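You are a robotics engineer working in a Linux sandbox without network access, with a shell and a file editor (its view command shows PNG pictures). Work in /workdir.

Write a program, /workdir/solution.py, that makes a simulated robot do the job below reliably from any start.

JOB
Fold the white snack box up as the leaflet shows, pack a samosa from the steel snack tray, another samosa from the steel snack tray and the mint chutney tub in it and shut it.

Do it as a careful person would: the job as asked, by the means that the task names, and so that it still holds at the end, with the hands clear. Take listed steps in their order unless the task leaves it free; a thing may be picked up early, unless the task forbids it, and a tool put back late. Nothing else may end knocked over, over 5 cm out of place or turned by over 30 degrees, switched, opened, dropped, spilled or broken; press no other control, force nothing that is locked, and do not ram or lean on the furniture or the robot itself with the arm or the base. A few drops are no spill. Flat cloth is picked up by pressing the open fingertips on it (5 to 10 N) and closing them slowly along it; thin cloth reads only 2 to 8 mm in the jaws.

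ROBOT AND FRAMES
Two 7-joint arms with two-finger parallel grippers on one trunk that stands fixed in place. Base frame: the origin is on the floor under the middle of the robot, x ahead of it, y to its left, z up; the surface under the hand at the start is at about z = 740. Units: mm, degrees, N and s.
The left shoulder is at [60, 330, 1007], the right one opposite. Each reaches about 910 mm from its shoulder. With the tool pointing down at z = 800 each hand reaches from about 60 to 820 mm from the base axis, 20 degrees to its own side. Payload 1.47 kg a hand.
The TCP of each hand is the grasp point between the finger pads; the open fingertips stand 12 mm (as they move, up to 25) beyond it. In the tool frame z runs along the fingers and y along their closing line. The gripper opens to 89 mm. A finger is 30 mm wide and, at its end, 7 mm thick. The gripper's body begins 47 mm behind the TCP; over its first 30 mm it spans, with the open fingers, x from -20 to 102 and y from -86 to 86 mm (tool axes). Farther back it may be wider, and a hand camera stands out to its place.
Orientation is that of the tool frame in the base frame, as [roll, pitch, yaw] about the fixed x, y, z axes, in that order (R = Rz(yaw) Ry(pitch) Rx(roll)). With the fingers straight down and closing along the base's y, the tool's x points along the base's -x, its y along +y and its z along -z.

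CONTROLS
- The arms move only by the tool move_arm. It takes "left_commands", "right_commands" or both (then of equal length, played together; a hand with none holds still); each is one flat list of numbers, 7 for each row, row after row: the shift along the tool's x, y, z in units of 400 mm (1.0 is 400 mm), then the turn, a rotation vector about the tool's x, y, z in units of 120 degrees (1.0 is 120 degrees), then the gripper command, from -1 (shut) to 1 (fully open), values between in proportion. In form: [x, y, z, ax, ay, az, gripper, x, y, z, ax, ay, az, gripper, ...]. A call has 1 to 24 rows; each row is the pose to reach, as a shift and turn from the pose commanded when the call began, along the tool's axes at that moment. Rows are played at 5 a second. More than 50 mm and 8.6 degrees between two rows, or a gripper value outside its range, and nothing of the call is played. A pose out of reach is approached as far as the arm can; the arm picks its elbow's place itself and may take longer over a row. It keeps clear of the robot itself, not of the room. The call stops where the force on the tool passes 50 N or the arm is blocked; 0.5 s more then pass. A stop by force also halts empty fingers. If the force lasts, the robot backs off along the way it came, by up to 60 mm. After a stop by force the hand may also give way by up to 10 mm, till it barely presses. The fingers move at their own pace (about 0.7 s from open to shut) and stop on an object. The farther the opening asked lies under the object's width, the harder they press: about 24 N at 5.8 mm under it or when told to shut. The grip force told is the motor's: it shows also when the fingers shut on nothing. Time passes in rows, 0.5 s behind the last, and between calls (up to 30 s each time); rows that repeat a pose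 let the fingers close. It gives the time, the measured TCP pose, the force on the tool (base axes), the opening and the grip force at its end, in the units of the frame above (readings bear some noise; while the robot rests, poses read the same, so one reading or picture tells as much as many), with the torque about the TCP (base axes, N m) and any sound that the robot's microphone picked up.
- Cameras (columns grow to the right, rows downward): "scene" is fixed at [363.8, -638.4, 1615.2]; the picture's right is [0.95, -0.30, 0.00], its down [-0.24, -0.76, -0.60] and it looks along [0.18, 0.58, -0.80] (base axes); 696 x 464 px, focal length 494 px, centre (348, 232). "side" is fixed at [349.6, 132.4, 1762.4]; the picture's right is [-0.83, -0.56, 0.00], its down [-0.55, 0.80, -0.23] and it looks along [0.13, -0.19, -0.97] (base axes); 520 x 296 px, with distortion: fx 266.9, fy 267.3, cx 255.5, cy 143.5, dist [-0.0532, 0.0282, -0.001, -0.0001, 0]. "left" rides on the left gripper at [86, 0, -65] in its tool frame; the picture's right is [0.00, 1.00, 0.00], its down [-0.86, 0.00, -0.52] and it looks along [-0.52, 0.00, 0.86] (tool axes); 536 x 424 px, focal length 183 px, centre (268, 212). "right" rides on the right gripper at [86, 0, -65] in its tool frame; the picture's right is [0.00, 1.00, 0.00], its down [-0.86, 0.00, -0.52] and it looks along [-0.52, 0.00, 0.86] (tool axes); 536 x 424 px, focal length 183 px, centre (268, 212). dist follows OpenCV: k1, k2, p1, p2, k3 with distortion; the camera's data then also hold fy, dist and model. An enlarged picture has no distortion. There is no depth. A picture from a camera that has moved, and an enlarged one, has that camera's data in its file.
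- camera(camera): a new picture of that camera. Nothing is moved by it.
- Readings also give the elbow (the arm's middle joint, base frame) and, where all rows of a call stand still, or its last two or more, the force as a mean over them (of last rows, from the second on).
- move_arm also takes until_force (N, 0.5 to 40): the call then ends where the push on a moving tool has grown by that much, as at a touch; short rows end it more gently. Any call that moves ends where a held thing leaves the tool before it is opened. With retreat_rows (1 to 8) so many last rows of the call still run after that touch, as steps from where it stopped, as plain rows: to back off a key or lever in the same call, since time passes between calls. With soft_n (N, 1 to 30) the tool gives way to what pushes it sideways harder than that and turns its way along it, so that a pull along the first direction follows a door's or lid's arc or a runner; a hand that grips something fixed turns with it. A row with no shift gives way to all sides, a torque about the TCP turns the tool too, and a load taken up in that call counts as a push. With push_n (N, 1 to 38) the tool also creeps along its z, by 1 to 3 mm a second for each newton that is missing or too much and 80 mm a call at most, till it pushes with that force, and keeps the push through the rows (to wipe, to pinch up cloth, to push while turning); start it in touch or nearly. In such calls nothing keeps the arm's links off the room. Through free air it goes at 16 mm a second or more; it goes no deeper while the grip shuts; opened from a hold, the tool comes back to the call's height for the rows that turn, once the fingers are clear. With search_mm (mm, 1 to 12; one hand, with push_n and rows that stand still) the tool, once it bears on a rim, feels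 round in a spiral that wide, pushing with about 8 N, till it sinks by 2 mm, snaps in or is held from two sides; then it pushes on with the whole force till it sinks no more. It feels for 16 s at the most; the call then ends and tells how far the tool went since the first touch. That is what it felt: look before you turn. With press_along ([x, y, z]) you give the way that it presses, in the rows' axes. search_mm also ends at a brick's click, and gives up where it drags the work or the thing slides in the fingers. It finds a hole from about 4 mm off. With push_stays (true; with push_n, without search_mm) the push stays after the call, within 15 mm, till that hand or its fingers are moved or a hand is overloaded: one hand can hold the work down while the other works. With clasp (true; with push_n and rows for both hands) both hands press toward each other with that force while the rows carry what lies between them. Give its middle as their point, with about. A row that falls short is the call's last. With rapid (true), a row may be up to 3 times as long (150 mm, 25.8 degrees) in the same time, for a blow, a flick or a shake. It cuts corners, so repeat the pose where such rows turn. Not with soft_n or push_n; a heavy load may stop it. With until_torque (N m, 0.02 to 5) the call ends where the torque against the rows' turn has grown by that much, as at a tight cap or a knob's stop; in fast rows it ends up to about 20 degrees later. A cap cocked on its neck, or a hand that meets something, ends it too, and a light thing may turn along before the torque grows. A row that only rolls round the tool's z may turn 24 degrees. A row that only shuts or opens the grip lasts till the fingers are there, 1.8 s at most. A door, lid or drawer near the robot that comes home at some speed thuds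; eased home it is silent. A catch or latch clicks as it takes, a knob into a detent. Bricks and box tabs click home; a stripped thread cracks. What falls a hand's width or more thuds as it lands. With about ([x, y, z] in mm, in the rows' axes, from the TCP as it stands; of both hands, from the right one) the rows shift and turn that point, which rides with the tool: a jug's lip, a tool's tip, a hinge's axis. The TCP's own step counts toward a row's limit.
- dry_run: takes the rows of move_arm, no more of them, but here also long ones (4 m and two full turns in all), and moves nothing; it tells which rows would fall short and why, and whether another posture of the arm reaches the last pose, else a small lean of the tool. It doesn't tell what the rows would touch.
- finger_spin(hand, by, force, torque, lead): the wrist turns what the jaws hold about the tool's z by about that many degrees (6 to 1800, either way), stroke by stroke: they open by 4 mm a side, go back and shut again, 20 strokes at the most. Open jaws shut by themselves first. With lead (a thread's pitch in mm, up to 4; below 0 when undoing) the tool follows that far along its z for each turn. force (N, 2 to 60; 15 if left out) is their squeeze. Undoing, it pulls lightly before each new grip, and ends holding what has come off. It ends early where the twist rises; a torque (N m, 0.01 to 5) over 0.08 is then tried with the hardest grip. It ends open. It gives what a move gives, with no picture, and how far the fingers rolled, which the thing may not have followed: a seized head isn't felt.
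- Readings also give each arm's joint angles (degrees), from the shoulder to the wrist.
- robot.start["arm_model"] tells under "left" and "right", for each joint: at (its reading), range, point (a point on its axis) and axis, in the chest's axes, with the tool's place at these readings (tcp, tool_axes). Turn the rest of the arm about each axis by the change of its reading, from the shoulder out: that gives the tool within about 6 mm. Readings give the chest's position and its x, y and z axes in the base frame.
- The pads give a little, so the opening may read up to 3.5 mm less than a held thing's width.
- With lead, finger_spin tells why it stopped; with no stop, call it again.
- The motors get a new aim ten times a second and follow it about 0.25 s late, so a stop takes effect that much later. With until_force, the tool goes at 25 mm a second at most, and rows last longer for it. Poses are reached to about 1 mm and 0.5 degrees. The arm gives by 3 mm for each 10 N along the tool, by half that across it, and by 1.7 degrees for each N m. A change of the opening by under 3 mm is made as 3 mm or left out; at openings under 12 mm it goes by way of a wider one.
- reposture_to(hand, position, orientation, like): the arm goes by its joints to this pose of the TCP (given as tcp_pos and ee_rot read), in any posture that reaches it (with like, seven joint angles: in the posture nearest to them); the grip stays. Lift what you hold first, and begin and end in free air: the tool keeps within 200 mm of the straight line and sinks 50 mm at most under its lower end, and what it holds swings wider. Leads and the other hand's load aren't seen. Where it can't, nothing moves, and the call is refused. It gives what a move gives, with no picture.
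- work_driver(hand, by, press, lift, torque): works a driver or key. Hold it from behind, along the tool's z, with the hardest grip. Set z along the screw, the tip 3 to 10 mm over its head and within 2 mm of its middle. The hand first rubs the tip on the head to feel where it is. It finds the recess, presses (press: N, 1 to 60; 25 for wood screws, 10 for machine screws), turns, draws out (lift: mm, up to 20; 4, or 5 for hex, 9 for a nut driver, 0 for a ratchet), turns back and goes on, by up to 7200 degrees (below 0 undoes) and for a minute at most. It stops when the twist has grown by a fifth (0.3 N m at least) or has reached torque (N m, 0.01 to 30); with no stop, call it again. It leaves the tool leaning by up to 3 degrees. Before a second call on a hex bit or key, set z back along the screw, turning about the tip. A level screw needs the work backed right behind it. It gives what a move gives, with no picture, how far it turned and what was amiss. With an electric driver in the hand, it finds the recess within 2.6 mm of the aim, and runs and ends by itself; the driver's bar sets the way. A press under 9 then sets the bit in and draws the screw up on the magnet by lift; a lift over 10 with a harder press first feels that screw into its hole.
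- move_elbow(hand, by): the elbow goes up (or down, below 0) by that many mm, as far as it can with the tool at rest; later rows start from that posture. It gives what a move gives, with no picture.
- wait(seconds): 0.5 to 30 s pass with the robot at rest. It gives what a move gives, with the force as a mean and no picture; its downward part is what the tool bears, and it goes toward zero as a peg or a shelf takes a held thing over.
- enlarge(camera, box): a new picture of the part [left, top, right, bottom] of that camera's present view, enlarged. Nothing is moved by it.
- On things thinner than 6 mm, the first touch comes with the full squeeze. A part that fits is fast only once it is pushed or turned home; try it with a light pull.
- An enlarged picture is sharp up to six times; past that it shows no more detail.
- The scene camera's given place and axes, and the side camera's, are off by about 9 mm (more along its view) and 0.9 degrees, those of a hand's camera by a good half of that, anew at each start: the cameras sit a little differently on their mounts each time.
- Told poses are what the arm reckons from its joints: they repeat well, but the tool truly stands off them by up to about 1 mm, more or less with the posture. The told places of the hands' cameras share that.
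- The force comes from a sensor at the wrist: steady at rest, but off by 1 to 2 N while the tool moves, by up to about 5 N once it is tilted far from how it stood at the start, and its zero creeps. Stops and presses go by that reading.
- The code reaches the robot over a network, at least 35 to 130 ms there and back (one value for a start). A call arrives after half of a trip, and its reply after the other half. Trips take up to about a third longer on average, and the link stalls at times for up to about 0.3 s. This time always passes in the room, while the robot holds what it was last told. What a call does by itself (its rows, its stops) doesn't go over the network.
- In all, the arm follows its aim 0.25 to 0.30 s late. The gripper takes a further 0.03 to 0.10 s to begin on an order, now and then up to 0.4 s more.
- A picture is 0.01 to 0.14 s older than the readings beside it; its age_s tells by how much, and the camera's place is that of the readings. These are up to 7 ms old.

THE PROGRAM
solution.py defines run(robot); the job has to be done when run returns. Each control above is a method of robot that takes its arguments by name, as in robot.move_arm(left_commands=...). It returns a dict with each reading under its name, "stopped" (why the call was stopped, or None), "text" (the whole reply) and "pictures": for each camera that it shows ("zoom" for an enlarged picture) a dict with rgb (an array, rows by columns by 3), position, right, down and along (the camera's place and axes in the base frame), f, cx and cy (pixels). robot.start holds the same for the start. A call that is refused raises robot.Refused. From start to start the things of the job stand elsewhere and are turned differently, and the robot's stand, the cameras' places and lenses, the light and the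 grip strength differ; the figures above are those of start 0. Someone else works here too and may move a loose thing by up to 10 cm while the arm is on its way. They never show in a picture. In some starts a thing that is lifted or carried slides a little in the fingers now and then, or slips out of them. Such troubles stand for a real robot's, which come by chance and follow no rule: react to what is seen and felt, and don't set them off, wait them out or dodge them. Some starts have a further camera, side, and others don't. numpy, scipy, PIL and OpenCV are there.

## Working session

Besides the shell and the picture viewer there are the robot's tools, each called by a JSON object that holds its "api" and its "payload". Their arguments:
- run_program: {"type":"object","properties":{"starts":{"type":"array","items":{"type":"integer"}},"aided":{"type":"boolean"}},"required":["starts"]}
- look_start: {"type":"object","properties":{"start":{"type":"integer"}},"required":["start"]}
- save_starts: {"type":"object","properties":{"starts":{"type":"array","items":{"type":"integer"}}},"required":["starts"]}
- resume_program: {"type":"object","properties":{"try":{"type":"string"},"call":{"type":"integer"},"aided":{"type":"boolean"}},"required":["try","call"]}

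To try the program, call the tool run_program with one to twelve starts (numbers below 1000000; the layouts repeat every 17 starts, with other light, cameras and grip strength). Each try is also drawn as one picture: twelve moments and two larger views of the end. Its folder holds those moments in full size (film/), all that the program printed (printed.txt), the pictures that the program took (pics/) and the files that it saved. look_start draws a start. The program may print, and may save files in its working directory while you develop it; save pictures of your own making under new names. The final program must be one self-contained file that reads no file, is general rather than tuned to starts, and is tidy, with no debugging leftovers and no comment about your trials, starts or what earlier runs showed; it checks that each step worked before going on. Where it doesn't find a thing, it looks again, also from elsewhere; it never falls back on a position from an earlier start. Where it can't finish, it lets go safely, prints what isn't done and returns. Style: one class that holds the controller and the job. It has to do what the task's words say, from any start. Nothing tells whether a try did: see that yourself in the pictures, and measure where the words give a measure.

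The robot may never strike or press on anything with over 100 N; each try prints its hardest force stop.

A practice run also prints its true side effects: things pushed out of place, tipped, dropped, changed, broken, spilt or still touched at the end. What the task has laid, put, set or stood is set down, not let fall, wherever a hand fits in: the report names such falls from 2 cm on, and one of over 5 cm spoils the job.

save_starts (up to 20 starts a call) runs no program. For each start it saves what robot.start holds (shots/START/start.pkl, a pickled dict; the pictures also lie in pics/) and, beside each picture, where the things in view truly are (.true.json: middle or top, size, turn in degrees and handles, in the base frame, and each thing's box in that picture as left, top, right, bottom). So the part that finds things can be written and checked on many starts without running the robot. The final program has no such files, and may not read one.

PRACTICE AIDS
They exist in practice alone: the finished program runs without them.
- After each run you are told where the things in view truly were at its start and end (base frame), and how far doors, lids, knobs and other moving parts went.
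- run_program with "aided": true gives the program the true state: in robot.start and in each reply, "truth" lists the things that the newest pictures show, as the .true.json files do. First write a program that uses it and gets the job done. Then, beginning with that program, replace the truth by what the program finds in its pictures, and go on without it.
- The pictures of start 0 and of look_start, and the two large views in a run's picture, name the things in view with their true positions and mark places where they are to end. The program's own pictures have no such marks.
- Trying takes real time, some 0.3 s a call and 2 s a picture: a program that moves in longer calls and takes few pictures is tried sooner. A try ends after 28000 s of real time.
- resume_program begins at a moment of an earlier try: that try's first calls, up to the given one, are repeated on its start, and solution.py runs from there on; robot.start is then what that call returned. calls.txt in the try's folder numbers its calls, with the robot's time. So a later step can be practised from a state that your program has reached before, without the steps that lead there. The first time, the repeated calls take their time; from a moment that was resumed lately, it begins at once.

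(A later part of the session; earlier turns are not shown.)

```bash
cd /workdir; cat src/p5.py src/p7.py src/end.py
```

```text
    # ------------------------------------------------------------------ making room

    def laid(self, poses, points):
        """Where points of the box frame lie on the counter, for many poses (x, y, yaw) of the box."""
        x, y, c, s = points[:, 0] * self.handedness, points[:, 1], cos(poses[:, 2:]), sin(poses[:, 2:])
        return np.dstack([poses[:, :1] + c * x - s * y, poses[:, 1:2] + s * x + c * y])

    def room(self, field, poses, circles):
        """By how many mm these circles of the box frame stay within a map's free part, for many poses of the box."""
        return np.min(self.mapped(field, self.laid(poses, circles)) - circles[:, 2], axis=1, initial=np.inf)

    def reach(self, hand, poses, wrists):
        """By how many mm each pose of the box lets a hand's wrist go to these places (x, y, the camera's heading)."""
        spots, camera = self.laid(poses, wrists), poses[:, 2:] + 90 + (wrists[:, 2] - 90) * self.handedness
        out = spots - self.shoulder[hand][:2]
        distance, twist = np.linalg.norm(out, axis=2), wrap(camera - heading(out.T).T)
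        to_other = np.linalg.norm(spots - self.shoulder[other_hand(hand)][:2], axis=2)
        return np.min([700 - distance, distance - 205, to_other - 235, 3 * (165 - abs(twist))], axis=(0, 2), initial=np.inf)

    def margin(self, poses, stage):
        """By how many mm each pose of the box leaves a stage the room and the reach that it needs."""
        needs = NEEDS[stage]
        margins = [self.room(self.to_things, poses, needs.card), self.room(self.to_things, poses, needs.clear),
                   self.room(self.to_edge, poses, needs.card) + 35, self.room(self.to_edge, poses, needs.firm)]
        return np.min(margins + [self.reach(hand, poses, getattr(needs, role)) for role, hand in self.hands.items()], axis=0)

    def better_pose(self, stage):
        """A pose of the box that suits this stage and more of the next ones than its present pose does, or None."""
        here, ahead = self.state[POSE], list(NEEDS)[list(NEEDS).index(stage):]
        steps = np.arange(-168, 169, 8)
        moves = np.stack(np.meshgrid(steps, steps, np.arange(-48, 49, 4)), axis=-1).reshape(-1, 3)
        moves = moves[np.argsort(abs(moves).sum(axis=1))]
        if stage != next(iter(NEEDS)) and self.margin(here[None], stage)[0] >= 0:
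            return None
        touching = min(self.room(self.to_things, here[None], NEEDS[stage].card)[0] - 3, 0)
        for part in (0.15, 0.3, 0.5, 0.75):
            moves = moves[self.room(self.to_things, here + moves * part, NEEDS[stage].card) >= touching]
        lasting = np.minimum.accumulate([self.margin(here + moves, name) for name in ahead])
        worth = 50 * (lasting >= 0) + 50 * (lasting >= 6) + np.clip(lasting, -40, 14)
        best = np.argmax(worth.sum(axis=0) + 9 * worth[0] - np.hypot(moves[:, 0], moves[:, 1]) / 8 - abs(moves[:, 2]) / 2)
        gained = np.sum(lasting[:, best] >= 0) > np.sum(lasting[:, 0] >= 0) or lasting[0, 0] < min(lasting[0, best] - 4, 0)
        return here + moves[best] if gained else None

    def poses_along(self, start, goal, pose_of):
        """The hand poses that pose_of() gives while the box is thought to go from one pose to another."""
        known, poses = self.state[POSE].copy(), []
        for part in np.linspace(0, 1, 5):
            self.state[POSE] = start + (goal - start) * part
            poses.append(pose_of())
        self.state[POSE] = known
        return poses

    def side_grip(self, hand, poses):
        """How one open hand best bears on a flat side wall: so narrow a panel turns with the fingers."""
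        def ease(grip):
            x, camera = grip
            return min(self.reach(hand, poses, vec([x, 0, camera])).min(),
                       self.room(self.to_edge, poses, vec([x, -45, 15], [x, 45, 15])).min(),
                       self.room(self.to_things, poses, vec([x + 86 * cos(camera), 0, 0])).min())

        x, camera = max(((x, camera) for x in (-124, 124) for camera in (0, 180)), key=ease)
        return {hand: ((x, 0, 2), camera, 89)}

    def drag(self, goal, alone=False):
        """Draw the open blank along under the fingertips of both hands, or of the lid's hand alone; it lags behind them."""
        here = self.state[POSE].copy()
        shift = (goal - here) * min(1, 130 / np.linalg.norm((goal - here) * (1, 1, 3)))
        ends = np.array([here - 0.15 * shift, here + 1.2 * shift])
        grips = self.side_grip(self.hands['lid'], ends) if alone else {
            self.hands['front']: ((0, -130, 2), 180, 0), self.hands['lid']: ((0, 200, 2), 180, 0)}
        paths = {hand: self.poses_along(*ends, lambda: self.between(*grip)) for hand, grip in grips.items()}
        for hand, path in paths.items():
            self.travel(hand, (path[0][0] + 3 * UP, *path[0][1:]))
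        self.play({hand: [(None, None, None)] * 6 for hand in paths}, push_n=9)
        self.play({hand: [(vec(*p[:2], self.aim[hand][0][2]), r, w) for p, r, w in path] for hand, path in paths.items()}, 10, push_n=9)
        self.state[POSE] += shift
        for hand in paths:
            self.rise(hand, 125)

    def drag_from_tray(self, goal):
        """Draw the blank out from under the tray, while the other hand holds the tray down by its farther long rim."""
        hand, (middle, across, width) = self.hands['front'], self.tray
        rim = max((middle + way(across) * side * (width / 2 - 6) for side in (-1, 1)), key=lambda p: np.linalg.norm(p - self.place(0, 0, 0)))
        camera = min((across, across + 180), key=lambda angle: abs(wrap(angle - heading(rim - self.shoulder[hand]))))
        self.travel(hand, (rim + 60 * UP, self.tool_axes(camera), 60))
        if not self.move(hand, [(rim + 22 * UP, None, None)], 4, until_force=4):
            raise Trouble("the tray's rim was not felt")
        self.press(hand, 14, push_stays=True)
        self.drag(goal, alone=True)
        self.rise(hand, 125)

    def turn_round(self):
        """Turn a blank whose lid points at the tray, by the way that keeps it clear of things and well on the counter."""
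        hand, wanted, card = self.hands['lid'], 90 + 90 * self.handedness, NEEDS['sides'].card[::2]
        if abs(wrap(self.state[POSE][2] - wanted)) < 60:
            return
        axes = np.arange(200, 760, 20), -self.handedness * np.arange(-160, 760, 20), np.arange(0, 360, 7.5)
        grid = np.stack(np.meshgrid(*axes, indexing='ij'), axis=-1)
        poses = grid.reshape(-1, 3)
        room = np.min([self.room(self.to_things, poses, card), self.room(self.to_edge, poses, card) + 75,
                       220 - abs(np.linalg.norm(poses[:, :2] - self.shoulder[hand][:2], axis=1) - 470)], axis=0)
        toll = (1 + np.maximum(35 - room, 0) ** 2 / 50).reshape(grid.shape[:3])
        to_go, turned = np.full(toll.shape, np.inf), abs(wrap(grid[..., 2] - wanted)) < 20
        to_go[turned] = -np.min([self.margin(grid[turned], stage) for stage in NEEDS], axis=0).clip(None, 10)
        for _ in range(120):
            to_go = np.minimum(to_go, ndimage.minimum_filter(to_go, 3, mode=('nearest', 'nearest', 'wrap')) + toll)
        self.hover(self.hands['front'], self.supply + 200 * UP)
        for _ in range(14):
            self.inspect(hand, 70)
            shifts = grid - self.state[POSE]
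            shifts[..., 2] = wrap(shifts[..., 2])
            distance = np.linalg.norm(shifts * (1, 1, 3), axis=-1)
            start = node = np.unravel_index(np.argmin(distance), distance.shape)
            for _ in range(4):
                around = [tuple((node + np.array(step) - 1) % toll.shape) for step in np.ndindex(3, 3, 3)]
                node = min(around, key=lambda near: to_go[near] + 0.01 * np.sum(np.subtract(near, node) != 0))
            if turned[start] and distance[node] < 60:
                return
            self.drag(self.state[POSE] + shifts[node], alone=True)
        raise Trouble('the blank would not turn round')

    def pull(self, goal):
        """Slide the box along by its locked front wall."""
        hand = self.hands['front']
        self.travel(hand, self.between((0, -77.3, 36), 180, 36))
        self.move(hand, [(None, None, 0)] * 2)
        self.move(hand, self.poses_along(self.state[POSE].copy(), goal, lambda: self.between((0, -77.3, 33), 180, 0))[1:], 12)
        self.state[POSE] = goal
        self.move(hand, [(None, None, 36)] * 2)
        self.rise(hand, 125)

    def release(self):
        if self.holding:
            hand, self.holding = self.holding.hand, None
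            self.rise(hand, 125)

    def park(self, hand):
        y, camera = (-200, -90) if hand == self.hands['front'] else (340, 90)
        self.hover(hand, self.place(0, y, 190), camera, 150)

    def get_ready(self, stage):
        """Bring the box to where a stage can be done, and pin it down with the hand that the stage leaves free."""
        hold = NEEDS[stage].hold
        if self.holding and self.holding.hold == hold and self.margin(self.state[None, POSE], stage)[0] >= 0:
            return
        self.release()
        self.turn_round()
        role, y, force, lean = hold or ('front', -70, 0, 0)
        hand = self.hands[role]
        for _ in range(6):
            self.park(other_hand(hand))
            self.inspect(hand, y + (-30 if role == 'front' else 30))
            goal = self.better_pose(stage)
            if goal is None:
                break
            if self.angle('front wall') > 80:
                self.pull(goal)
            elif stage == 'sides' and self.room(self.to_tray, self.state[None, POSE], NEEDS[stage].card)[0] < -4:
                self.drag_from_tray(goal)
            else:
                self.drag(goal)
        else:
            raise Trouble('the box would not slide to where there is room')
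        if self.margin(self.state[None, POSE], stage)[0] < -12:
            raise Trouble('there is no room for this on the counter')
        if hold:
            side = -90 if role == 'front' else 90
            self.travel(hand, self.blade((0, y, 62), side, side, lean, 46))
            if self.move(hand, [self.blade((0, y, 5), side, side, lean, 46)], 5, until_force=4):
                raise Trouble('something is in the way of the hand that holds the box')
            self.tare(hand)
            self.holding = SimpleNamespace(hand=hand, hold=hold, at=self.in_box(self.aim[hand][0]))
            self.press(hand, force, rows=8, push_stays=True, soft_n=1.5)
            if self.felt(hand)[2] < force / 2:
                raise Trouble('the box is not held down')

    # ------------------------------------------------------------------ packing

    def look_down(self, hand, spot):
        """A picture from over this spot of the counter."""
        out = unit((spot - self.shoulder[hand]) * (1, 1, 0))
        self.hover(hand, vec(*(spot - 50 * out)[:2], COUNTER + 190), height=190)
        return self.photograph(hand)

    def in_slot(self, snack, kind, slot):
        """Whether a snack lies in this place in the box, out of the way of the lid's wings and flap."""
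        points = self.in_box(snack.points)
        return (snack.kind == kind and np.linalg.norm(self.in_box(snack.middle)[:2] - slot) < 22
                and abs(points[:, 0]).max() < 86 and points[:, 1].min() > -58 and points[:, 1].max() < 70)

    def grasp(self, hand, snack, others):
        """The best pose for the open hand round a snack, with its width between the pads and the hand's nod."""
        choices = []
        for closing in snack.closings:
            across, camera = way(closing), closing - 90 * self.handedness
            extent = (snack.points - snack.middle) @ across
            width, middle = np.ptp(extent), snack.middle + across * (extent.max() + extent.min()) / 2
            opening = min(width + 15, 89)
            fingers = np.array([middle + across * side * (opening / 2 + back) + way(camera) * along
                                for side in (-1, 1) for back in (0, 8) for along in (-15, 0, 15)])
            to_walls = abs(np.max(abs(self.in_box(fingers)[:, :2]) - (96, 78), axis=1)) - 3
            to_others = [np.linalg.norm(other.points[::5, None] - fingers, axis=2).min() for other in others]
            room = min(snack.to_rim(fingers).min() + 3, to_walls.min(), *to_others, 6)
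            for nod in range(0, -36, -7):
                axes = self.tool_axes(camera, nod)
                position = middle + UP * (9 - 15 * sin(nod)) - axes[:, 2] * tip_length(width)
                twist = abs(self.twist(hand, position, axes)[0])
                if 205 < np.hypot(*(position - 247 * axes[:, 2] - self.shoulder[hand])[:2]) < 698 and twist < 155:
                    turning = Rotation.from_matrix(self.aim[hand][1].T @ axes).magnitude()
                    choices.append((room + nod / 7 - twist / 90 - turning, (position, axes, opening), width, nod))
                    break
        if not choices:
            raise Trouble(f'the {snack.kind} is out of reach')
        return max(choices, key=lambda choice: choice[0])[1:]

    def reach_for(self, hand, kind, filled):
        """Find a loose snack of this kind and bring the open hand over it, looking again till it stays put."""
        def loose(view, near):
            snacks = self.snacks_in(view)
            fitting = [s for s in snacks if s.kind == kind and not any(self.in_slot(s, *slot) for slot in filled)]
            snack = min(fitting, key=lambda s: np.linalg.norm(s.middle - near), default=None)
            return snack, [other for other in snacks if other is not snack]

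        box = self.place(0, 0, 0)
        for spot in [self.supply, (self.supply + box) / 2, box] + [self.supply + 150 * way(angle) for angle in (0, 180, 90, -90)]:
            snack, others = loose(self.look_down(hand, spot), self.shoulder[hand])
            for _ in range(4):
                if snack is None:
                    break
                (position, axes, opening), _, _ = self.grasp(hand, snack, others)
                self.move(hand, self.route(hand, (position + 75 * UP, axes, opening), 125) + [(None, None, None)])
                snack, others = loose(self.photograph(hand), snack.middle)
                if snack is not None:
                    choice = self.grasp(hand, snack, others)
                    if np.linalg.norm(choice[0][0] - position) < 6 and np.trace(axes.T @ choice[0][1]) > 2.97:
                        return choice
        raise Trouble(f'no {kind} was found')

    def gripping(self, hand):
        return self.reading[f'{hand}_grip_force'] > 1

    def pick(self, hand, pose, width):
        """Go down round a snack and close in small steps, so that it is held without being dented."""
        self.move(hand, [(pose[0] + 35 * UP, *pose[1:])], 15)
        self.move(hand, [pose], 5, until_force=4)
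        if self.aim[hand][0][2] - pose[0][2] < 5:
            for opening in np.arange(width + 2, width - 10, -0.7):
                self.move(hand, [(None, None, opening + 4)] * 2)
                self.move(hand, [(None, None, opening)] * 3)
                if self.reading[f'{hand}_grip_force'] > 3:
                    self.carrying = hand
                    return True
        self.move(hand, [(None, None, pose[2])] * 2)
        return False

    def set_down(self, hand, lowest):
        """Lower what the hand holds till it touches, at most to this height of the TCP, and let go."""
        for _ in range(3):
            self.move(hand, [(vec(*self.aim[hand][0][:2], lowest), None, None)], 4, until_force=2)
            if self.aim[hand][0][2] < lowest + 16:
                break
        self.move(hand, [(None, None, self.aim[hand][2] + 12)] * 2)
        self.carrying = None

    def carry(self, hand, slot, width, nod):
        """Take the snack in the hand to its slot, round the open lid if that is in between."""
        def over(x, y, z):
            return *self.between((x, y, z), 180, width, max(nod, -21))[:2], self.aim[hand][2]

        x, y, _ = self.in_box(self.aim[hand][0])
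        detour = [(215, max(y, 360))] * bool(y > 80 and x < 150) + [(215, 14)] * bool(y > 80)
        self.move(hand, [(self.aim[hand][0] + 30 * UP, None, None)], 8)
        for spot in detour + [slot]:
            if not self.gripping(hand) or self.move(hand, self.route(hand, over(*spot, 82), 100), 25):
                return
        known = self.state.copy()
        in_place = self.locate(self.photograph(hand)) and np.linalg.norm((self.state - known)[POSE] * (1, 1, 2)) < 15
        self.state = known
        if not in_place:
            self.move(hand, [over(0, 0, 180)], 25)
            if not self.locate(self.photograph(hand)):
                raise Trouble('the box was lost from sight')
            self.move(hand, self.route(hand, over(*slot, 82), 100), 25)
        if self.gripping(hand):
            self.set_down(hand, over(*slot, 3 - 15 * sin(max(nod, -21)))[0][2])

    def pack(self):
        """Put the snacks in their slots one by one; what has slipped or lies askew is found and taken again."""
        hand = self.hands['front']
        self.park(other_hand(hand))
        for _ in range(12):
            view = self.look_down(hand, self.place(0, 0, 0))
            if not self.locate(view):
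                raise Trouble('the box was lost from sight')
            snacks = self.snacks_in(view)
            filled = [slot for slot in SLOTS if any(self.in_slot(snack, *slot) for snack in snacks)]
            if len(filled) == len(SLOTS):
                return
            kind, slot = next(slot for slot in SLOTS if slot not in filled)
            pose, width, nod = self.reach_for(hand, kind, filled)
            if self.pick(hand, pose, width):
                self.carry(hand, slot, width, nod)
                self.carrying = None
        raise Trouble('the snacks would not stay in their places')

    # ------------------------------------------------------------------ the job

    def withdraw(self):
        """Set down what is carried, and take both hands up and off the box."""
        if self.carrying:
            self.sync(self.carrying)
            self.set_down(self.carrying, COUNTER + 24)
        for hand in sorted(HANDS, key=lambda hand: bool(self.holding) and hand == self.holding.hand):
            self.sync(hand)
            self.move(hand, [(self.aim[hand][0] + 3 * UP, None, max(self.aim[hand][2], 30))] * 2)
            self.rise(hand, 190)
            if self.holding and hand != self.holding.hand:
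                self.park(hand)
        self.holding = None

    def do(self, stage):
        """Do a stage; after a mishap, look afresh and go on from what is seen."""
        work = {
            'sides': lambda: [self.fold(f'{side} side') for side in ('near', 'far')],
            'back ears': lambda: [self.turn_ear(side, 'back') for side in ('far', 'near')],
            'front ears': lambda: [self.turn_ear(side, 'front') for side in ('far', 'near')],
            'front wall': self.fold_front, 'back wall': self.raise_back, 'packing': self.pack, 'lid': self.shut,
        }.get(stage, lambda: self.fold(stage))
        for tries_left in (2, 1, 0):
            try:
                self.get_ready(stage)
                work()
                return
            except Trouble as trouble:
                if not tries_left:
                    raise
                print(f'{stage}: {trouble}; trying again')
                self.withdraw()

    def run(self):
        left = list(NEEDS)
        try:
            self.survey()
            while left:
                self.do(left[0])
                left.pop(0)
            print('The box is folded, packed and shut.')
        except (Trouble, self.robot.Refused) as trouble:
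            print(f'Stopped: {trouble}. Not done: {", ".join(left)}.')
        try:
            self.withdraw()
        except (Trouble, self.robot.Refused) as trouble:
            print(f'The hands could not be taken clear: {trouble}.')


def run(robot):
    Packer(robot).run()
```

```bash
cd /workdir; cat src/p6.py; cat dev/mk3.py dev/h.py dev/ed.py
```

```text
    # ------------------------------------------------------------------ folding

    def beside(self, crease, away, camera):
        """Poses of a blade that works on a panel: by its distance beyond the crease, its height, lean and shift along y."""
        def at(beyond, z, lean=0, shift=0, push=away + 180):
            return self.blade(vec(crease[0], crease[1] + shift, z) + beyond * way(away), push, camera, lean)
        return at

    def pry(self, hand, at, away, length, top):
        """Press against a flat panel's cut edge and swing it up by friction. Gives how far out of place the edge was met."""
        inward = -self.direction(away)
        self.travel(hand, at(length + 5, 4, 12))
        for _ in range(6):
            self.tare(hand)
            self.move(hand, [at(length + 5, -4, 12)], 1, until_force=2.5)
            self.press(hand, 5, inward, rows=7)
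            offset = self.measured(hand)[0] - at(length, 0, 12)[0]
            error, ground = -offset @ inward, offset[2]
            arc = [at(error + (length - 2) * cos(a), ground + (length - a / 22.5) * sin(a), 12) for a in range(0, top + 1, 5)]
            caught = abs(error) < 6
            for part, step in ((arc[:4], 1.2), (arc[4:], 2)):
                if caught:
                    self.move(hand, part, step)
                    caught = -self.felt(hand) @ inward > 1
            height = self.measured(hand)[0][2] - at(0, 0, 12)[0][2]
            if caught:
                self.move(hand, [at(length * cos(top) + 10, height, 12), at(length + 5, height - 5, 12)], 8)
                self.settle(hand, [at(length + 5, 10, 12)])
                return error - 0.8
            self.move(hand, [at(length + 9, height + 3, 12)], 8)
            self.settle(hand, [at(length + 7, 6, 12)])
            self.move(hand, [at(length + 5, 4, 12)])
        raise Trouble('a panel could not be pried off the counter')

    def fold(self, name):
        """Fold a side, a wing or the flap so that it rests at its angle."""
        crease, shift, length, top, (low, high) = FOLDS[name]
        hand, away, target = self.hands['lid'], PANELS[name][2], (low + high) / 2
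        at = self.beside(crease, away, 90 if name == 'flap' else 180)
        view_at = 100 if 'side' in name else 262
        changing = [name] + [other for other in NAMES if PANELS[other][0] == name]
        self.inspect(hand, view_at, *changing)
        bent = False
        for _ in range(6):
            rest = self.angle(name)
            if low <= rest <= high:
                return
            if rest > high:
                self.travel(hand, at(-28, length - 8, 0, shift, away))
                self.move(hand, [at((length - 4) * cos(target) - 1, length - 8, 0, shift, away)], 4)
                self.wait(1)
                self.move(hand, [at(-20, length - 8, 0, shift, away)], 8)
            else:
                if rest < 60:
                    error = self.pry(hand, at, away, length, 30) if rest < 12 else self.travel(hand, at(length + 5, 10, 12)) or 0
                    self.move(hand, [at(length + 2, 2, 12, shift / 3)], 8)
                    self.move(hand, [at(error + 0.5 + length * cos(a), length * sin(a) - 12, np.interp(a, (25, 60), (12, 4)), shift / 3)
                                     for a in range(15, 61, 5)], 3)
                else:
                    self.travel(hand, at(length * cos(rest) + 14, 0.64 * length, 4, shift))
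                    top = min(top + (target - rest) / SPRING_BACK * bent, 174)
                reach = 0.67 * length
                path = [at(beyond * length, z * length, 0, shift) for beyond, z in ((0.25, 0.64), (0, 0.6), (-0.43, 0.52), (-0.6, 0.4))]
                self.move(hand, path + [at(-reach, 1 - (1 + reach * sin(top)) / cos(top), 0, shift)], 7)
                self.wait(4.5)
                self.move(hand, path[:1:-1] + [at(-6, 0.62 * length, 0, shift), at(29, length + 10, 4, shift)], 15)
                bent = True
            self.state[[CREASE[other] for other in changing]] = [target] + [-28] * (len(changing) - 1)
            self.inspect(hand, view_at, *changing)
        raise Trouble(f'the {name} would not stay at its angle')

    def turn_ear(self, side, end):
        """Turn an ear in, and squeeze it toward its side wall so that it stays there."""
        name, sx, sy = f'{side} {end} ear', 1 if side == 'near' else -1, 1 if end == 'back' else -1
        hand, gap = self.hands['lid' if end == 'back' else 'front'], 22.5

        def at(x, y, z, opening):
            return self.pad((sx * x, sy * y, z), 90 + 90 * sx, 90 * sy, opening)

        self.inspect(hand, 100 * sy, name)
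        for attempt in range(4):
            rest = self.angle(name)
            if 86 <= rest <= 104:
                return
            if rest < 20:
                self.travel(hand, at(72, 124, 10, 60 + max(0, -rest - 25)), 100)
                self.move(hand, [at(38, 124, 10, 60), at(24, 120, 10, 60), at(12, 112, 10, 60)], 10)
                self.move(hand, [at(30, 135, 14, 60), at(35, 160, 20, 50), at(105, 158, 32, 30), at(100, 132, 32, 30)], 25)
            else:
                self.travel(hand, at(103, 145, 32, 30), 100)
                gap = max(gap - (90 - rest) * 1.4 * (attempt > 0 and rest > 70), 12)
            path = [at(106 - 36 * sin(a), 92 + 36 * cos(a), 32, 24 + a / 5) for a in range(30, 91, 15)]
            self.move(hand, path + [at(68, 80, 32, 32), at(69, 62, 32, 28), at(97 - gap, 50, 32, gap)], 10)
            self.wait(4)
            self.move(hand, [at(68, 60, 32, 29), at(68, 80, 32, 29), at(68, 96, 40, 29), at(68, 100, 70, 29)], 15)
            self.state[CREASE[name]] = 90
            self.inspect(hand, 100 * sy, name)
        raise Trouble(f'the {name} would not stay turned in')

    @staticmethod
    def on_inner_wall(wall, hook, distance):
        """The y and z of a point on the inner wall's outer face, with the front wall raised and the rest hooked over."""
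        def out(angle):
            return vec(-cos(angle), sin(angle))

        top = np.interp(hook, (0, 30, 90, 165), (0, 13, 14, 90))
        return vec(-79.6, 1) + 56.2 * out(wall) + 4.7 * out(wall + top) + distance * out(wall + hook) + out(wall + hook - 90)

    def raise_front(self, hand):
        """Pry up the inner wall, and push on it till the front wall has risen with it."""
        at = self.beside((0, -137.5), -90, -90)
        error = self.pry(hand, at, -90, 56, 60)

        def blade(y, z):
            return at(error - 137.5 - y, z)

        self.move(hand, [blade(-198, 8)], 8)
        self.move(hand, [blade(*(self.on_inner_wall(0, hook, 53) - (0.5, 14))) for hook in range(25, 76, 10)], 3)
        angles = np.concatenate([np.linspace(a, b, 5)[1:] for a, b in (((0, 75), (5, 90)), ((5, 90), (40, 92)), ((40, 92), (78, 92)))])
        self.move(hand, [blade(*self.on_inner_wall(wall, hook, 39)) for wall, hook in angles], 5)
        self.wait(3)
        self.move(hand, [blade(-75, 80), blade(-110, 85), blade(-150, 75)], 10)
        self.state[[CREASE['front wall'], CREASE['wall top'], CREASE['inner wall']]] = 42, 2, 46

    def roll_front(self, hand):
        """Roll the inner wall over the ears with one finger while the other backs the front wall, and pinch both together."""
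        def pose(wall, hook):
            total = wall + hook
            y, z = self.on_inner_wall(wall, hook, 32) - vec(6, 1.5) * np.interp(total, (185, 200), (1, 0))
            lean = np.interp(total, (210, 260), (-20, 0))
            behind = -79.6 - 56.2 * cos(wall) - np.interp(total, (160, 195), (18, 1.5))
            return self.pad((0, y, z), 90, 180, 40 if total < 120 else max(0, (y - behind) / cos(lean)), lean)

        self.travel(hand, self.pad((0, -160, 74), 90, 180, 40, -20), 100)
        self.move(hand, [pose(44, 51)], 6)
        keys = [(44, 51), (60, 75), (75, 92), (85, 100), (90, 110), (90, 125), (90, 140), (90, 155), (90, 170)]
        self.tare(hand)
        for a, b in zip(keys, keys[1:]):
            self.move(hand, [pose(*angles) for angles in np.linspace(a, b, 5)[1:]], 4)
            if np.linalg.norm(self.felt(hand)) > 25:
                raise Trouble('the inner wall has caught on something')
        self.move(hand, [self.between((0, -77, 24), 180, 0)] * 3, 3)

    def lock_front(self, hand):
        """Push the wall's top down with the crook of the fingers, pinching it, till both tabs click into the floor."""
        def at(z, opening, nod=-42):
            return self.between((0, -77.3, z), 180, opening, nod)

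        self.move(hand, [at(24, 12, 0)] * 3 + [at(30, 12)])
        self.move(hand, [at(23, 12)], 3)
        for force, opening in ((8, 12), (12, 12), (12, 0), (20, 0), (28, 0), (28, 10), (33, 0), (28, 10), (36, 0), (30, 10), (38, 0)):
            self.press(hand, force, opening=opening, push_stays=True)
            if self.clicks >= 2:
                break
        self.move(hand, [(self.aim[hand][0] + 10 * UP, None, 30)] * 3)
        self.rise(hand, 110)

    def fold_front(self):
        hand, panels = self.hands['front'], ('front wall', 'wall top', 'inner wall')
        self.inspect(hand, -100)
        for _ in range(4):
            if self.angle('front wall') > 80:
                return
            if self.angle('front wall') < 20:
                self.raise_front(hand)
                self.inspect(hand, -130, 'front wall', 'inner wall')
                continue
            self.clicks = 0
            self.state[[CREASE[name] for name in panels]] = 51, 25, 78
            self.roll_front(hand)
            self.lock_front(hand)
            if self.clicks >= 2:
                self.state[[CREASE[name] for name in panels]] = 90, 89, 91
                return
            self.inspect(hand, -130, 'front wall')
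        raise Trouble('the front wall would not lock')

    def swung(self, pose, pivot, start, toward, angle):
        """A pose turned about a point of the box frame, in the sense from one of its directions toward another."""
        axes, centre = self.frame()[1], self.place(*pivot)
        rotation = turn(np.cross(axes @ start, axes @ toward), angle)
        return centre + rotation @ (pose[0] - centre), rotation @ pose[1], pose[2]

    def behind_lid(self, angle):
        """The blade's pose for pushing the lid from behind; from 90 degrees on the back wall stands and the lid swings alone."""
        def out(angle):
            return vec(0, cos(angle), sin(angle))

        if angle < 60:
            point = vec(0, 79.6, 1) + 208 * out(angle) - 24 * out(60)
        else:
            point = vec(0, 79.6, 1) + 56 * out(min(angle, 90)) + np.interp(angle, (90, 180), (127, 121)) * out(angle) + out(angle - 90)
        return self.blade(np.maximum(point, (0, -np.inf, 18)), -90, 90, np.interp(angle, (168, 180), (-30, -10)))

    def raise_back(self):
        """Lift the lid by a wing, so that the back wall's crease gives first, then push both upright."""
        hand = self.hands['lid']

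        def at(angle, up=22, opening=0):
            pose = self.between((-92.5, 225, 1 + up), 90, opening, 35)
            pose = self.swung(pose, (-92.5, 0, 1), UP, way(0), self.angle('far wing') - 90)
            return self.swung(pose, (0, 79.6, 1), way(90), UP, angle)

        self.inspect(hand, 262)
        if self.angle('back wall') < 10:
            self.travel(hand, at(0, 66, 36), 110)
            self.move(hand, [at(0, 22, 36)], 15)
            self.move(hand, [at(0)])
            if self.reading[f'{hand}_grip_width'] < 0.8:
                raise Trouble('the wing is not between the fingers')
            self.move(hand, [at(angle) for angle in range(5, 66, 5)], 10)
            self.wait(2)
            self.move(hand, [at(angle) for angle in (55, 45, 35, 28, 22)], 12)
            self.move(hand, [at(22, 22, 36)])
            self.move(hand, [at(22, 75, 36)], 20)
            self.state[CREASE['back wall']] = 22
        self.travel(hand, self.blade((0, 305, 18), -90, 90, -30), 190)
        self.move(hand, [self.behind_lid(angle) for angle in range(10, 91, 5)], 12)
        self.wait(3)
        self.move(hand, [self.behind_lid(angle) for angle in range(85, 9, -5)] + [self.blade((0, 305, 18), -90, 90, -30)], 20)
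        self.state[CREASE['back wall']] = 32
        self.release()
        self.park(hand)
        self.inspect(self.hands['front'], 20, 'back wall')
        if self.angle('back wall') < 15:
            raise Trouble('the back wall has not risen')

    def shut(self):
        """Swing the lid over while the other hand's fingers turn the flap in behind the front wall, and press it home."""
        hand, guide = self.hands['lid'], self.hands['front']

        def before_flap(y, z):
            return self.blade((0, y, z), 90, -90, -18, 40)

        self.travel(guide, before_flap(-115, 84))
        self.travel(hand, self.blade((0, 305, 18), -90, 90, -30), 190)
        self.tare(hand)
        self.move(hand, [self.behind_lid(angle) for angle in range(10, 131, 5)], 16)
        for angle, y, z in ((140, -115, 84), (150, -115, 84), (158, -115, 84), (158, -65, 84), (162, -67.5, 74), (166, -69.5, 66)):
            self.play({hand: [self.behind_lid(angle)], guide: [before_flap(y, z)]}, 5)
            if np.linalg.norm(self.felt(hand)) > 8:
                self.move(hand, [self.behind_lid(a) for a in range(angle, 9, -5)], 16)
                raise Trouble('the lid has caught on something')
        self.move(guide, [before_flap(-85, 72), before_flap(-170, 90)], 15)
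        self.move(hand, [self.behind_lid(angle) for angle in (172, 176, 180)], 8)
        for force in (5, 10, 18):
            self.press(hand, force, self.aim[hand][1][:, 2], push_stays=True)
        self.wait(5)
        self.move(hand, [self.behind_lid(angle) for angle in range(175, 135, -5)], 10)
        self.state[[CREASE['back wall'], CREASE['lid']]] = 89, 91
        self.park(hand)
        self.wait(8)
        shows = self.search_crease(self.inspect(guide, -130), 'lid')
        if shows < 45 or self.angle('back wall') + self.angle('lid') < 175:
            raise Trouble('the lid has sprung open')
"""python3 dev/mk3.py [cheat] [stop=STAGE] [from=TRY:STAGE] [extra=file]"""
import sys,glob,pickle,zlib,base64,re,ast,numpy as np
src=''.join(open(f).read() for f in sorted(glob.glob('/workdir/src/p[1-9].py')))+open('/workdir/dev/h.py').read()
for a in sys.argv[1:]:
    k,_,v=a.partition('=')
    if k=='cheat': src+='\nCHEAT=True\n'
    if k=='stop': src+=f'\nSTOP={v.replace("_"," ")!r}\n'
    if k=='extra': src+='\n'+open('/workdir/dev/'+v).read()
    if k=='from':
        t,st=v.split(':'); d=f'/workdir/runs/{t}'
        ck=pickle.load(open(f'{d}/ck_{st}.pkl','rb'))
        for key in list(ck):
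            if key in('do','survey'): del ck[key]
        ck['reading']={k:v for k,v in ck['reading'].items() if k not in('pictures','truth')}
        for key in('to_edge','to_things','to_tray'): ck[key]=ck[key].round(1).astype(np.float32)
        st=st.replace('_',' '); n=int(re.search(f'== {st} call (\\d+)',open(d+'/log.txt').read()).group(1))
        src+=f'\nCHECKPOINT=({st!r},{n},{base64.b64encode(zlib.compress(pickle.dumps(ck))).decode()!r})\n'
        print('resume',t,'call',n)
ast.parse(src); open('/workdir/solution.py','w').write(src)


# ---------------------------------------------------------------- development harness
import pickle, sys, base64, zlib, traceback
np.set_printoptions(precision=1, suppress=True, linewidth=200)
CHEAT = False
STOP = None
CHECKPOINT = None
VERBOSE = ()
SHORT = {n: {'lid': 'lid', 'flap': 'flap', 'wall top': 'top', 'inner wall': 'inn', 'front wall': 'front', 'back wall': 'back'}.get(n) or ''.join(w[0] for w in n.split()).upper() for n in NAMES}

LOG = open('log.txt', 'w')
say = print
def log(*a): say(*a, file=LOG, flush=True)
def print(*a, **k):
    say(*a, **k)
    if not k: log(*a)


class Spy:
    def __init__(s, robot):
        s.r, s.start, s.Refused, s.n, s.truth, s.things, s.pics = robot, robot.start, robot.Refused, 0, {}, [], 0
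        s.take(robot.start); s.log = open('trace.txt', 'w'); s.owner = None

    def take(s, r):
        if r.get('truth'):
            s.things = r['truth']
        for t in r.get('truth') or []:
            s.truth[t['name'].replace('white snack box ', '')] = t

    def __getattr__(s, name):
        def call(**k):
            s.n += 1
            r = getattr(s.r, name)(**k); s.take(r)
            chain = '>'.join(f.name for f in traceback.extract_stack()[:-1] if f.name in dir(Packer) and f.name not in ('run', 'do', 'play', 'move'))
            b = s.owner
            line = f'{s.n} {r.get("time", 0):.0f}s {chain} {name}'
            if 'left_tcp_pos' in r and name != 'camera' and b is not None:
                for h in HANDS:
                    if h + '_commands' in k or k.get('hand') == h or name == 'wait' or np.linalg.norm(r[h + '_force']) > 6:
                        R = Rotation.from_euler('xyz', r[h + '_ee_rot'], degrees=True).as_matrix()
                        line += f' | {h[0]} {b.in_box(np.array(r[h + "_tcp_pos"]) + R[:, 2] * tip_length(r[h + "_grip_width"]))} F{np.array(r[h + "_force"]) @ b.frame()[1]} w{r[h + "_grip_width"]:.1f}/{r[h + "_grip_force"]:.0f} j{np.array(r[h + "_joint angles"])[[2, 6]].round()}'
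                line += ' ' + b.told()
            line += ''.join(' !! ' + l for l in r['text'].splitlines() if l.startswith('heard') or 'short' in l) + (' STOP ' + r['stopped'] if r.get('stopped') else '')
            print(line, file=s.log, flush=True)
            return r
        return call


class Dev(Packer):
    def true_state(s):
        T = s.robot.truth
        if 'white snack box' not in T: return None
        st = s.state.copy(); b = T['white snack box']
        st[POSE] = *b['centre'][:2], st[2] + wrap(b['yaw'] - st[2])
        for n in NAMES[1:]:
            a, c = ('right', 'left') if s.handedness > 0 else ('left', 'right')
            k = n.replace('near', a).replace('far', c).replace('flap', 'lid flap').replace('wing', 'lid wing')
            if k in T: st[CREASE[n]] = T[k]['now']
        return st

    def told(s):
        t = s.true_state()
        return '' if t is None else '|| ' + ' '.join(f'{SHORT[n]}:{t[CREASE[n]]:.0f}' for n in NAMES[1:] if abs(t[CREASE[n]]) > .9) + ' @%.0f,%.0f,%.0f' % tuple(t[POSE])

    def photograph(s, hand):
        reply = s.note(s.robot.camera(camera=hand))
        v = s.prepare(hand, reply['pictures'][hand])
        s.robot.pics += 1; v.number = s.robot.n
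        pickle.dump(dict(hand=hand, picture=reply['pictures'][hand], tcp=s.measured(hand), tcps={h: s.measured(h) for h in HANDS}, state=s.state.copy(), truth=s.true_state(), things=s.robot.things,
                         handedness=s.handedness, carrying=s.carrying, tint=s.tint), open(f'v{s.robot.n:04d}.pkl', 'wb'))
        return v

    def locate(s, view, creases=()):
        ok = super().locate(view, creases); t = s.true_state()
        d = pickle.load(open(f'v{view.number:04d}.pkl', 'rb')); d['creases'] = creases; d['result'] = s.state.copy(); pickle.dump(d, open(f'v{view.number:04d}.pkl', 'wb'))
        if t is None:
            log(f'  #{view.number} {s.reading["time"]:.0f}s', ok, s.state[POSE], *[f'{SHORT[n]}:{s.angle(n):.0f}' for n in creases]); return ok
        e = s.state - t
        log(f'  #{view.number} {s.reading["time"]:.0f}s', '' if ok else 'FAILED', e[POSE], *[f'{SHORT[n]}:{t[CREASE[n]]:.0f}({e[CREASE[n]]:+.0f})' for n in NAMES[1:] if n in creases or abs(e[CREASE[n]]) > 4])
        if CHEAT:
            if not ok or abs(e[POSE]).max() > 2.5: s.state[POSE] = t[POSE]
            s.state[3:] = t[3:]
            return True
        return ok

    def better_pose(s, stage):
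        g = super().better_pose(stage)
        if g is not None: log('  move by', g - s.state[POSE], np.array([s.margin(g[None], n)[0] for n in NEEDS]).round())
        return g

    def do(s, stage):
        keep = {k: v for k, v in vars(s).items() if k not in ('robot',)}
        pickle.dump(keep, open(f'ck_{stage.replace(" ", "_")}.pkl', 'wb'))
        log(f'== {stage} call {s.robot.n} t {s.reading["time"]:.0f}', s.told())
        if stage == STOP: raise SystemExit
        super().do(stage)

    def run(s):
        super().run()
        print('END', s.reading['time'], s.told())


def run(robot):
    spy = Spy(robot)
    if CHECKPOINT:
        stage, n, blob = CHECKPOINT
        b = Dev.__new__(Dev); vars(b).update(pickle.loads(zlib.decompress(base64.b64decode(blob)))); b.robot = spy; spy.n = n
        b.survey = lambda: None
        do = b.do; order = list(NEEDS)
        b.do = lambda st: do(st) if order.index(st) >= order.index(stage) else None
    else:
        b = Dev(spy)
    spy.owner = b
    try:
        b.run()
    except SystemExit:
        pass
def sub(f,a,b):
    f='/workdir/'+f; s=open(f).read(); assert s.count(a)==1,(f,a,s.count(a)); open(f,'w').write(s.replace(a,b))
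def between(f,a,z,b):
    f='/workdir/'+f; s=open(f).read(); assert s.count(a)==1,(f,a,s.count(a)); i=s.index(a); j=s.index(z,i+len(a)) if z else len(s); open(f,'w').write(s[:i]+b+s[j:])
```

```bash
cd /workdir; python3 dev/mk3.py
```

```text
(no output)
```

{"api": "run_program", "payload": {"starts": [34,35,36,39,41,43,44,45,47], "aided": true}}

```text
start 34: the program ran to its end; ended at 908 s after 417 calls; force stops 0; side effects: none; picture: runs/073_start34/film.png
truly, at the start (base frame, mm): white snack box middle [499.0, -129.0, 741.0], turned -158.0 degrees; samosa middle [566.0, 157.0, 756.0], turned 92.0 degrees; white snack box inside top [499.0, -130.0, 742.0], turned -158.0 degrees; samosa middle [617.0, 91.0, 756.0], turned 42.0 degrees; mint chutney tub middle [520.0, 233.0, 757.0], turned 34.0 degrees; steel snack tray middle [571.0, 159.0, 747.0], turned 34.0 degrees; white snack box right side middle [384.0, -175.0, 741.0], turned to 0.0 degrees (shut 90.0, open 0.0); white snack box front wall middle [459.0, -29.0, 741.0], turned to 0.0 degrees (shut 90.0, open 0.0); white snack box right front ear middle [345.0, -76.0, 741.0], turned to 0.0 degrees (shut 90.0, open 0.0); white snack box wall top middle [448.0, -1.0, 741.0], turned to 0.0 degrees (shut 90.0, open 0.0); white snack box back wall middle [539.0, -229.0, 741.0], turned to -0.0 degrees (shut 90.0, open 0.0); white snack box inner wall middle [437.0, 27.0, 741.0], turned to 0.0 degrees (shut 90.0, open 0.0); white snack box right back ear middle [423.0, -274.0, 741.0], turned to -0.0 degrees (shut 90.0, open 0.0); roti cloth middle [556.0, 481.0, 753.0], its own corners [[480.0, 486.0, 741.0], [556.0, 528.0, 741.0], [682.0, 532.0, 741.0], [569.0, 430.0, 741.0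]], 30% lying open; white snack box left side middle [614.0, -83.0, 741.0], turned to -0.2 degrees (shut 90.0, open 0.0); white snack box left front ear middle [574.0, 15.0, 741.0], turned to -0.0 degrees (shut 90.0, open 0.0)
truly, at the end (base frame, mm): white snack box middle [424.0, 14.0, 741.0], turned -168.0 degrees; samosa middle [381.0, -14.0, 752.0], turned 9.0 degrees; white snack box inside top [424.0, 13.0, 742.0], turned -168.0 degrees; samosa middle [471.0, 3.0, 752.0], turned 12.0 degrees; mint chutney tub middle [418.0, 31.0, 754.0], turned 61.0 degrees; white snack box lid flap middle [445.0, -88.0, 936.0], turned to 86.1 degrees (shut 90.0, open 0.0); white snack box right lid wing middle [356.0, -104.0, 862.0], turned to 95.3 degrees (shut 90.0, open 0.0); white snack box lid middle [449.0, -107.0, 857.0], turned to 40.7 degrees (shut 90.0, open 0.0); white snack box left lid wing middle [534.0, -67.0, 862.0], turned to 94.5 degrees (shut 90.0, open 0.0); white snack box right back ear middle [375.0, -76.0, 769.0], turned to 89.1 degrees (shut 90.0, open 0.0); white snack box right side middle [330.0, -6.0, 769.0], turned to 89.8 degrees (shut 90.0, open 0.0); white snack box back wall middle [444.0, -83.0, 761.0], turned to 46.0 degrees (shut 90.0, open 0.0); white snack box wall top middle [408.0, 90.0, 797.0], turned to 93.2 degrees (shut 90.0, open 0.0); white snack box left back ear middle [505.0, -49.0, 769.0], turned to 88.5 degrees (shut 90.0, open 0.0); white snack box right front ear middle [343.0, 76.0, 769.0], turned to 89.6 degrees (shut 90.0, open 0.0); white snack box inner wall middle [408.0, 87.0, 769.0], turned to 86.1 degrees (shut 90.0, open 0.0)
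truly, parts that move: white snack box right side turns from 90 (shut) to 0 (open) degrees: 0 at the start, 0 to 158.6 on the way, 89.8 at the end; white snack box front wall turns from 90 (shut) to 0 (open) degrees: 0 at the start, -0.1 to 90.5 on the way, 89.5 at the end; white snack box right front ear turns from 90 (shut) to 0 (open) degrees: 0 at the start, -62.4 to 154.3 on the way, 89.6 at the end; white snack box wall top turns from 90 (shut) to 0 (open) degrees: 0 at the start, 0 to 94.2 on the way, 93.2 at the end; white snack box back wall turns from 90 (shut) to 0 (open) degrees: -0 at the start, -0.2 to 90.4 on the way, 46 at the end; white snack box inner wall turns from 90 (shut) to 0 (open) degrees: 0 at the start, 0 to 137.5 on the way, 86.1 at the end; white snack box right back ear turns from 90 (shut) to 0 (open) degrees: -0 at the start, -62.3 to 154.3 on the way, 89.1 at the end; white snack box left side turns from 90 (shut) to 0 (open) degrees: -0.2 at the start, -0.2 to 161 on the way, 90.2 at the end
lid: the lid has caught on something; trying again
lid: the box was lost from sight; trying again
Stopped: the box was lost from sight. Not done: lid.
END 908.0 || front:90 top:93 inn:86 back:46 lid:41 flap:86 NS:90 NW:95 NBE:89 NFE:90 FS:90 FW:94 FBE:88 FFE:90 @424,14,192

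start 35: the program ran to its end; ended at 529 s after 226 calls; force stops 0; side effects: none; picture: runs/073_start35/film.png
truly, at the start (base frame, mm): white snack box middle [440.0, -240.0, 741.0], turned 180.0 degrees; samosa middle [380.0, 48.0, 754.0], turned -49.0 degrees; white snack box inside top [440.0, -242.0, 742.0], turned 180.0 degrees; samosa middle [447.0, 98.0, 754.0], turned 1.0 degrees; mint chutney tub middle [524.0, 142.0, 756.0], turned -57.0 degrees; steel snack tray middle [449.0, 92.0, 746.0], turned -57.0 degrees; white snack box inner wall middle [440.0, -72.0, 741.0], turned to -0.0 degrees (shut 90.0, open 0.0); white snack box wall top middle [440.0, -102.0, 741.0], turned to -0.0 degrees (shut 90.0, open 0.0); white snack box right side middle [316.0, -240.0, 741.0], turned to -0.0 degrees (shut 90.0, open 0.0); white snack box back wall middle [440.0, -348.0, 741.0], turned to -0.0 degrees (shut 90.0, open 0.0); white snack box right back ear middle [316.0, -347.0, 741.0], turned to 0.0 degrees (shut 90.0, open 0.0); white snack box front wall middle [440.0, -133.0, 741.0], turned to -0.0 degrees (shut 90.0, open 0.0); white snack box right front ear middle [316.0, -133.0, 741.0], turned to -0.0 degrees (shut 90.0, open 0.0); white snack box left front ear middle [564.0, -134.0, 741.0], turned to -0.0 degrees (shut 90.0, open 0.0); white snack box left side middle [564.0, -241.0, 741.0], turned to 0.0 degrees (shut 90.0, open 0.0); white snack box left back ear middle [563.0, -347.0, 741.0], turned to 0.0 degrees (shut 90.0, open 0.0)
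truly, at the end (base frame, mm): white snack box middle [441.0, -243.0, 741.0], turned -172.0 degrees; samosa middle [380.0, 48.0, 754.0], turned -49.0 degrees; white snack box inside top [441.0, -244.0, 742.0], turned -172.0 degrees; samosa middle [447.0, 98.0, 754.0], turned 1.0 degrees; mint chutney tub middle [524.0, 142.0, 756.0], turned -57.0 degrees; white snack box front wall middle [425.0, -136.0, 741.0], turned to -0.0 degrees (shut 90.0, open 0.0); white snack box wall top middle [420.0, -106.0, 741.0], turned to 0.4 degrees (shut 90.0, open 0.0); white snack box left side middle [532.0, -229.0, 769.0], turned to 97.7 degrees (shut 90.0, open 0.0); white snack box right side middle [346.0, -257.0, 769.0], turned to 90.0 degrees (shut 90.0, open 0.0); white snack box right front ear middle [316.0, -158.0, 769.0], turned to -29.4 degrees (shut 90.0, open 0.0); white snack box left front ear middle [538.0, -129.0, 771.0], turned to -44.4 degrees (shut 90.0, open 0.0); white snack box inner wall middle [416.0, -77.0, 741.0], turned to -0.1 degrees (shut 90.0, open 0.0); white snack box lid flap middle [487.0, -551.0, 741.0], turned to 0.1 degrees (shut 90.0, open 0.0); white snack box back wall middle [457.0, -349.0, 741.0], turned to 0.1 degrees (shut 90.0, open 0.0); white snack box left back ear middle [566.0, -324.0, 771.0], turned to -43.4 degrees (shut 90.0, open 0.0); white snack box right back ear middle [347.0, -361.0, 769.0], turned to -29.3 degrees (shut 90.0, open 0.0)
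truly, parts that move: white snack box inner wall turns from 90 (shut) to 0 (open) degrees: -0 at the start, -0.1 to -0 on the way, -0.1 at the end; white snack box wall top turns from 90 (shut) to 0 (open) degrees: -0 at the start, -0 to 0.8 on the way, 0.4 at the end; white snack box right side turns from 90 (shut) to 0 (open) degrees: -0 at the start, -0 to 157.8 on the way, 90 at the end; white snack box back wall turns from 90 (shut) to 0 (open) degrees: -0 at the start, -0 to 0.1 on the way, 0.1 at the end; white snack box right back ear turns from 90 (shut) to 0 (open) degrees: 0 at the start, -59.4 to 0 on the way, -29.3 at the end; white snack box front wall turns from 90 (shut) to 0 (open) degrees: -0 at the start, -0 to -0 on the way, -0 at the end; white snack box right front ear turns from 90 (shut) to 0 (open) degrees: -0 at the start, -59.4 to -0 on the way, -29.4 at the end; white snack box left front ear turns from 90 (shut) to 0 (open) degrees: -0 at the start, -78.6 to -0 on the way, -44.4 at the end
sides: the far side would not stay at its angle; trying again
sides: the far side would not stay at its angle; trying again
Stopped: the far side would not stay at its angle. Not done: sides, back ears, front ears, front wall, flap, far wing, near wing, back wall, packing, lid.
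The hands could not be taken clear: row 1 steps farther than a row can; nothing moved.
END 528.9 || NS:90 NBE:-29 NFE:-29 FS:98 FBE:-43 FFE:-44 @441,-243,188

start 36: the program ran to its end; ended at 852 s after 408 calls; force stops 1, the hardest at 50 N; side effects: none; picture: runs/073_start36/film.png
truly, at the start (base frame, mm): white snack box middle [384.0, -26.0, 741.0], turned -178.0 degrees; samosa middle [483.0, 214.0, 756.0], turned 91.0 degrees; white snack box inside top [384.0, -27.0, 742.0], turned -178.0 degrees; samosa middle [400.0, 219.0, 756.0], turned 141.0 degrees; mint chutney tub middle [313.0, 236.0, 757.0], turned 83.0 degrees; white snack box left side middle [508.0, -21.0, 741.0], turned to 0.0 degrees (shut 90.0, open 0.0); white snack box left front ear middle [504.0, 85.0, 741.0], turned to -0.0 degrees (shut 90.0, open 0.0); white snack box left back ear middle [511.0, -128.0, 741.0], turned to 0.0 degrees (shut 90.0, open 0.0); white snack box front wall middle [380.0, 82.0, 741.0], turned to 0.0 degrees (shut 90.0, open 0.0); white snack box back wall middle [387.0, -133.0, 741.0], turned to 0.1 degrees (shut 90.0, open 0.0); white snack box wall top middle [379.0, 112.0, 741.0], turned to -0.1 degrees (shut 90.0, open 0.0); white snack box inner wall middle [378.0, 142.0, 741.0], turned to -0.1 degrees (shut 90.0, open 0.0); steel snack tray middle [402.0, 225.0, 747.0], turned 83.0 degrees; white snack box right side middle [260.0, -30.0, 741.0], turned to -0.0 degrees (shut 90.0, open 0.0); white snack box right front ear middle [256.0, 76.0, 741.0], turned to -0.0 degrees (shut 90.0, open 0.0); white snack box left lid wing middle [506.0, -237.0, 741.0], turned to 0.0 degrees (shut 90.0, open 0.0)
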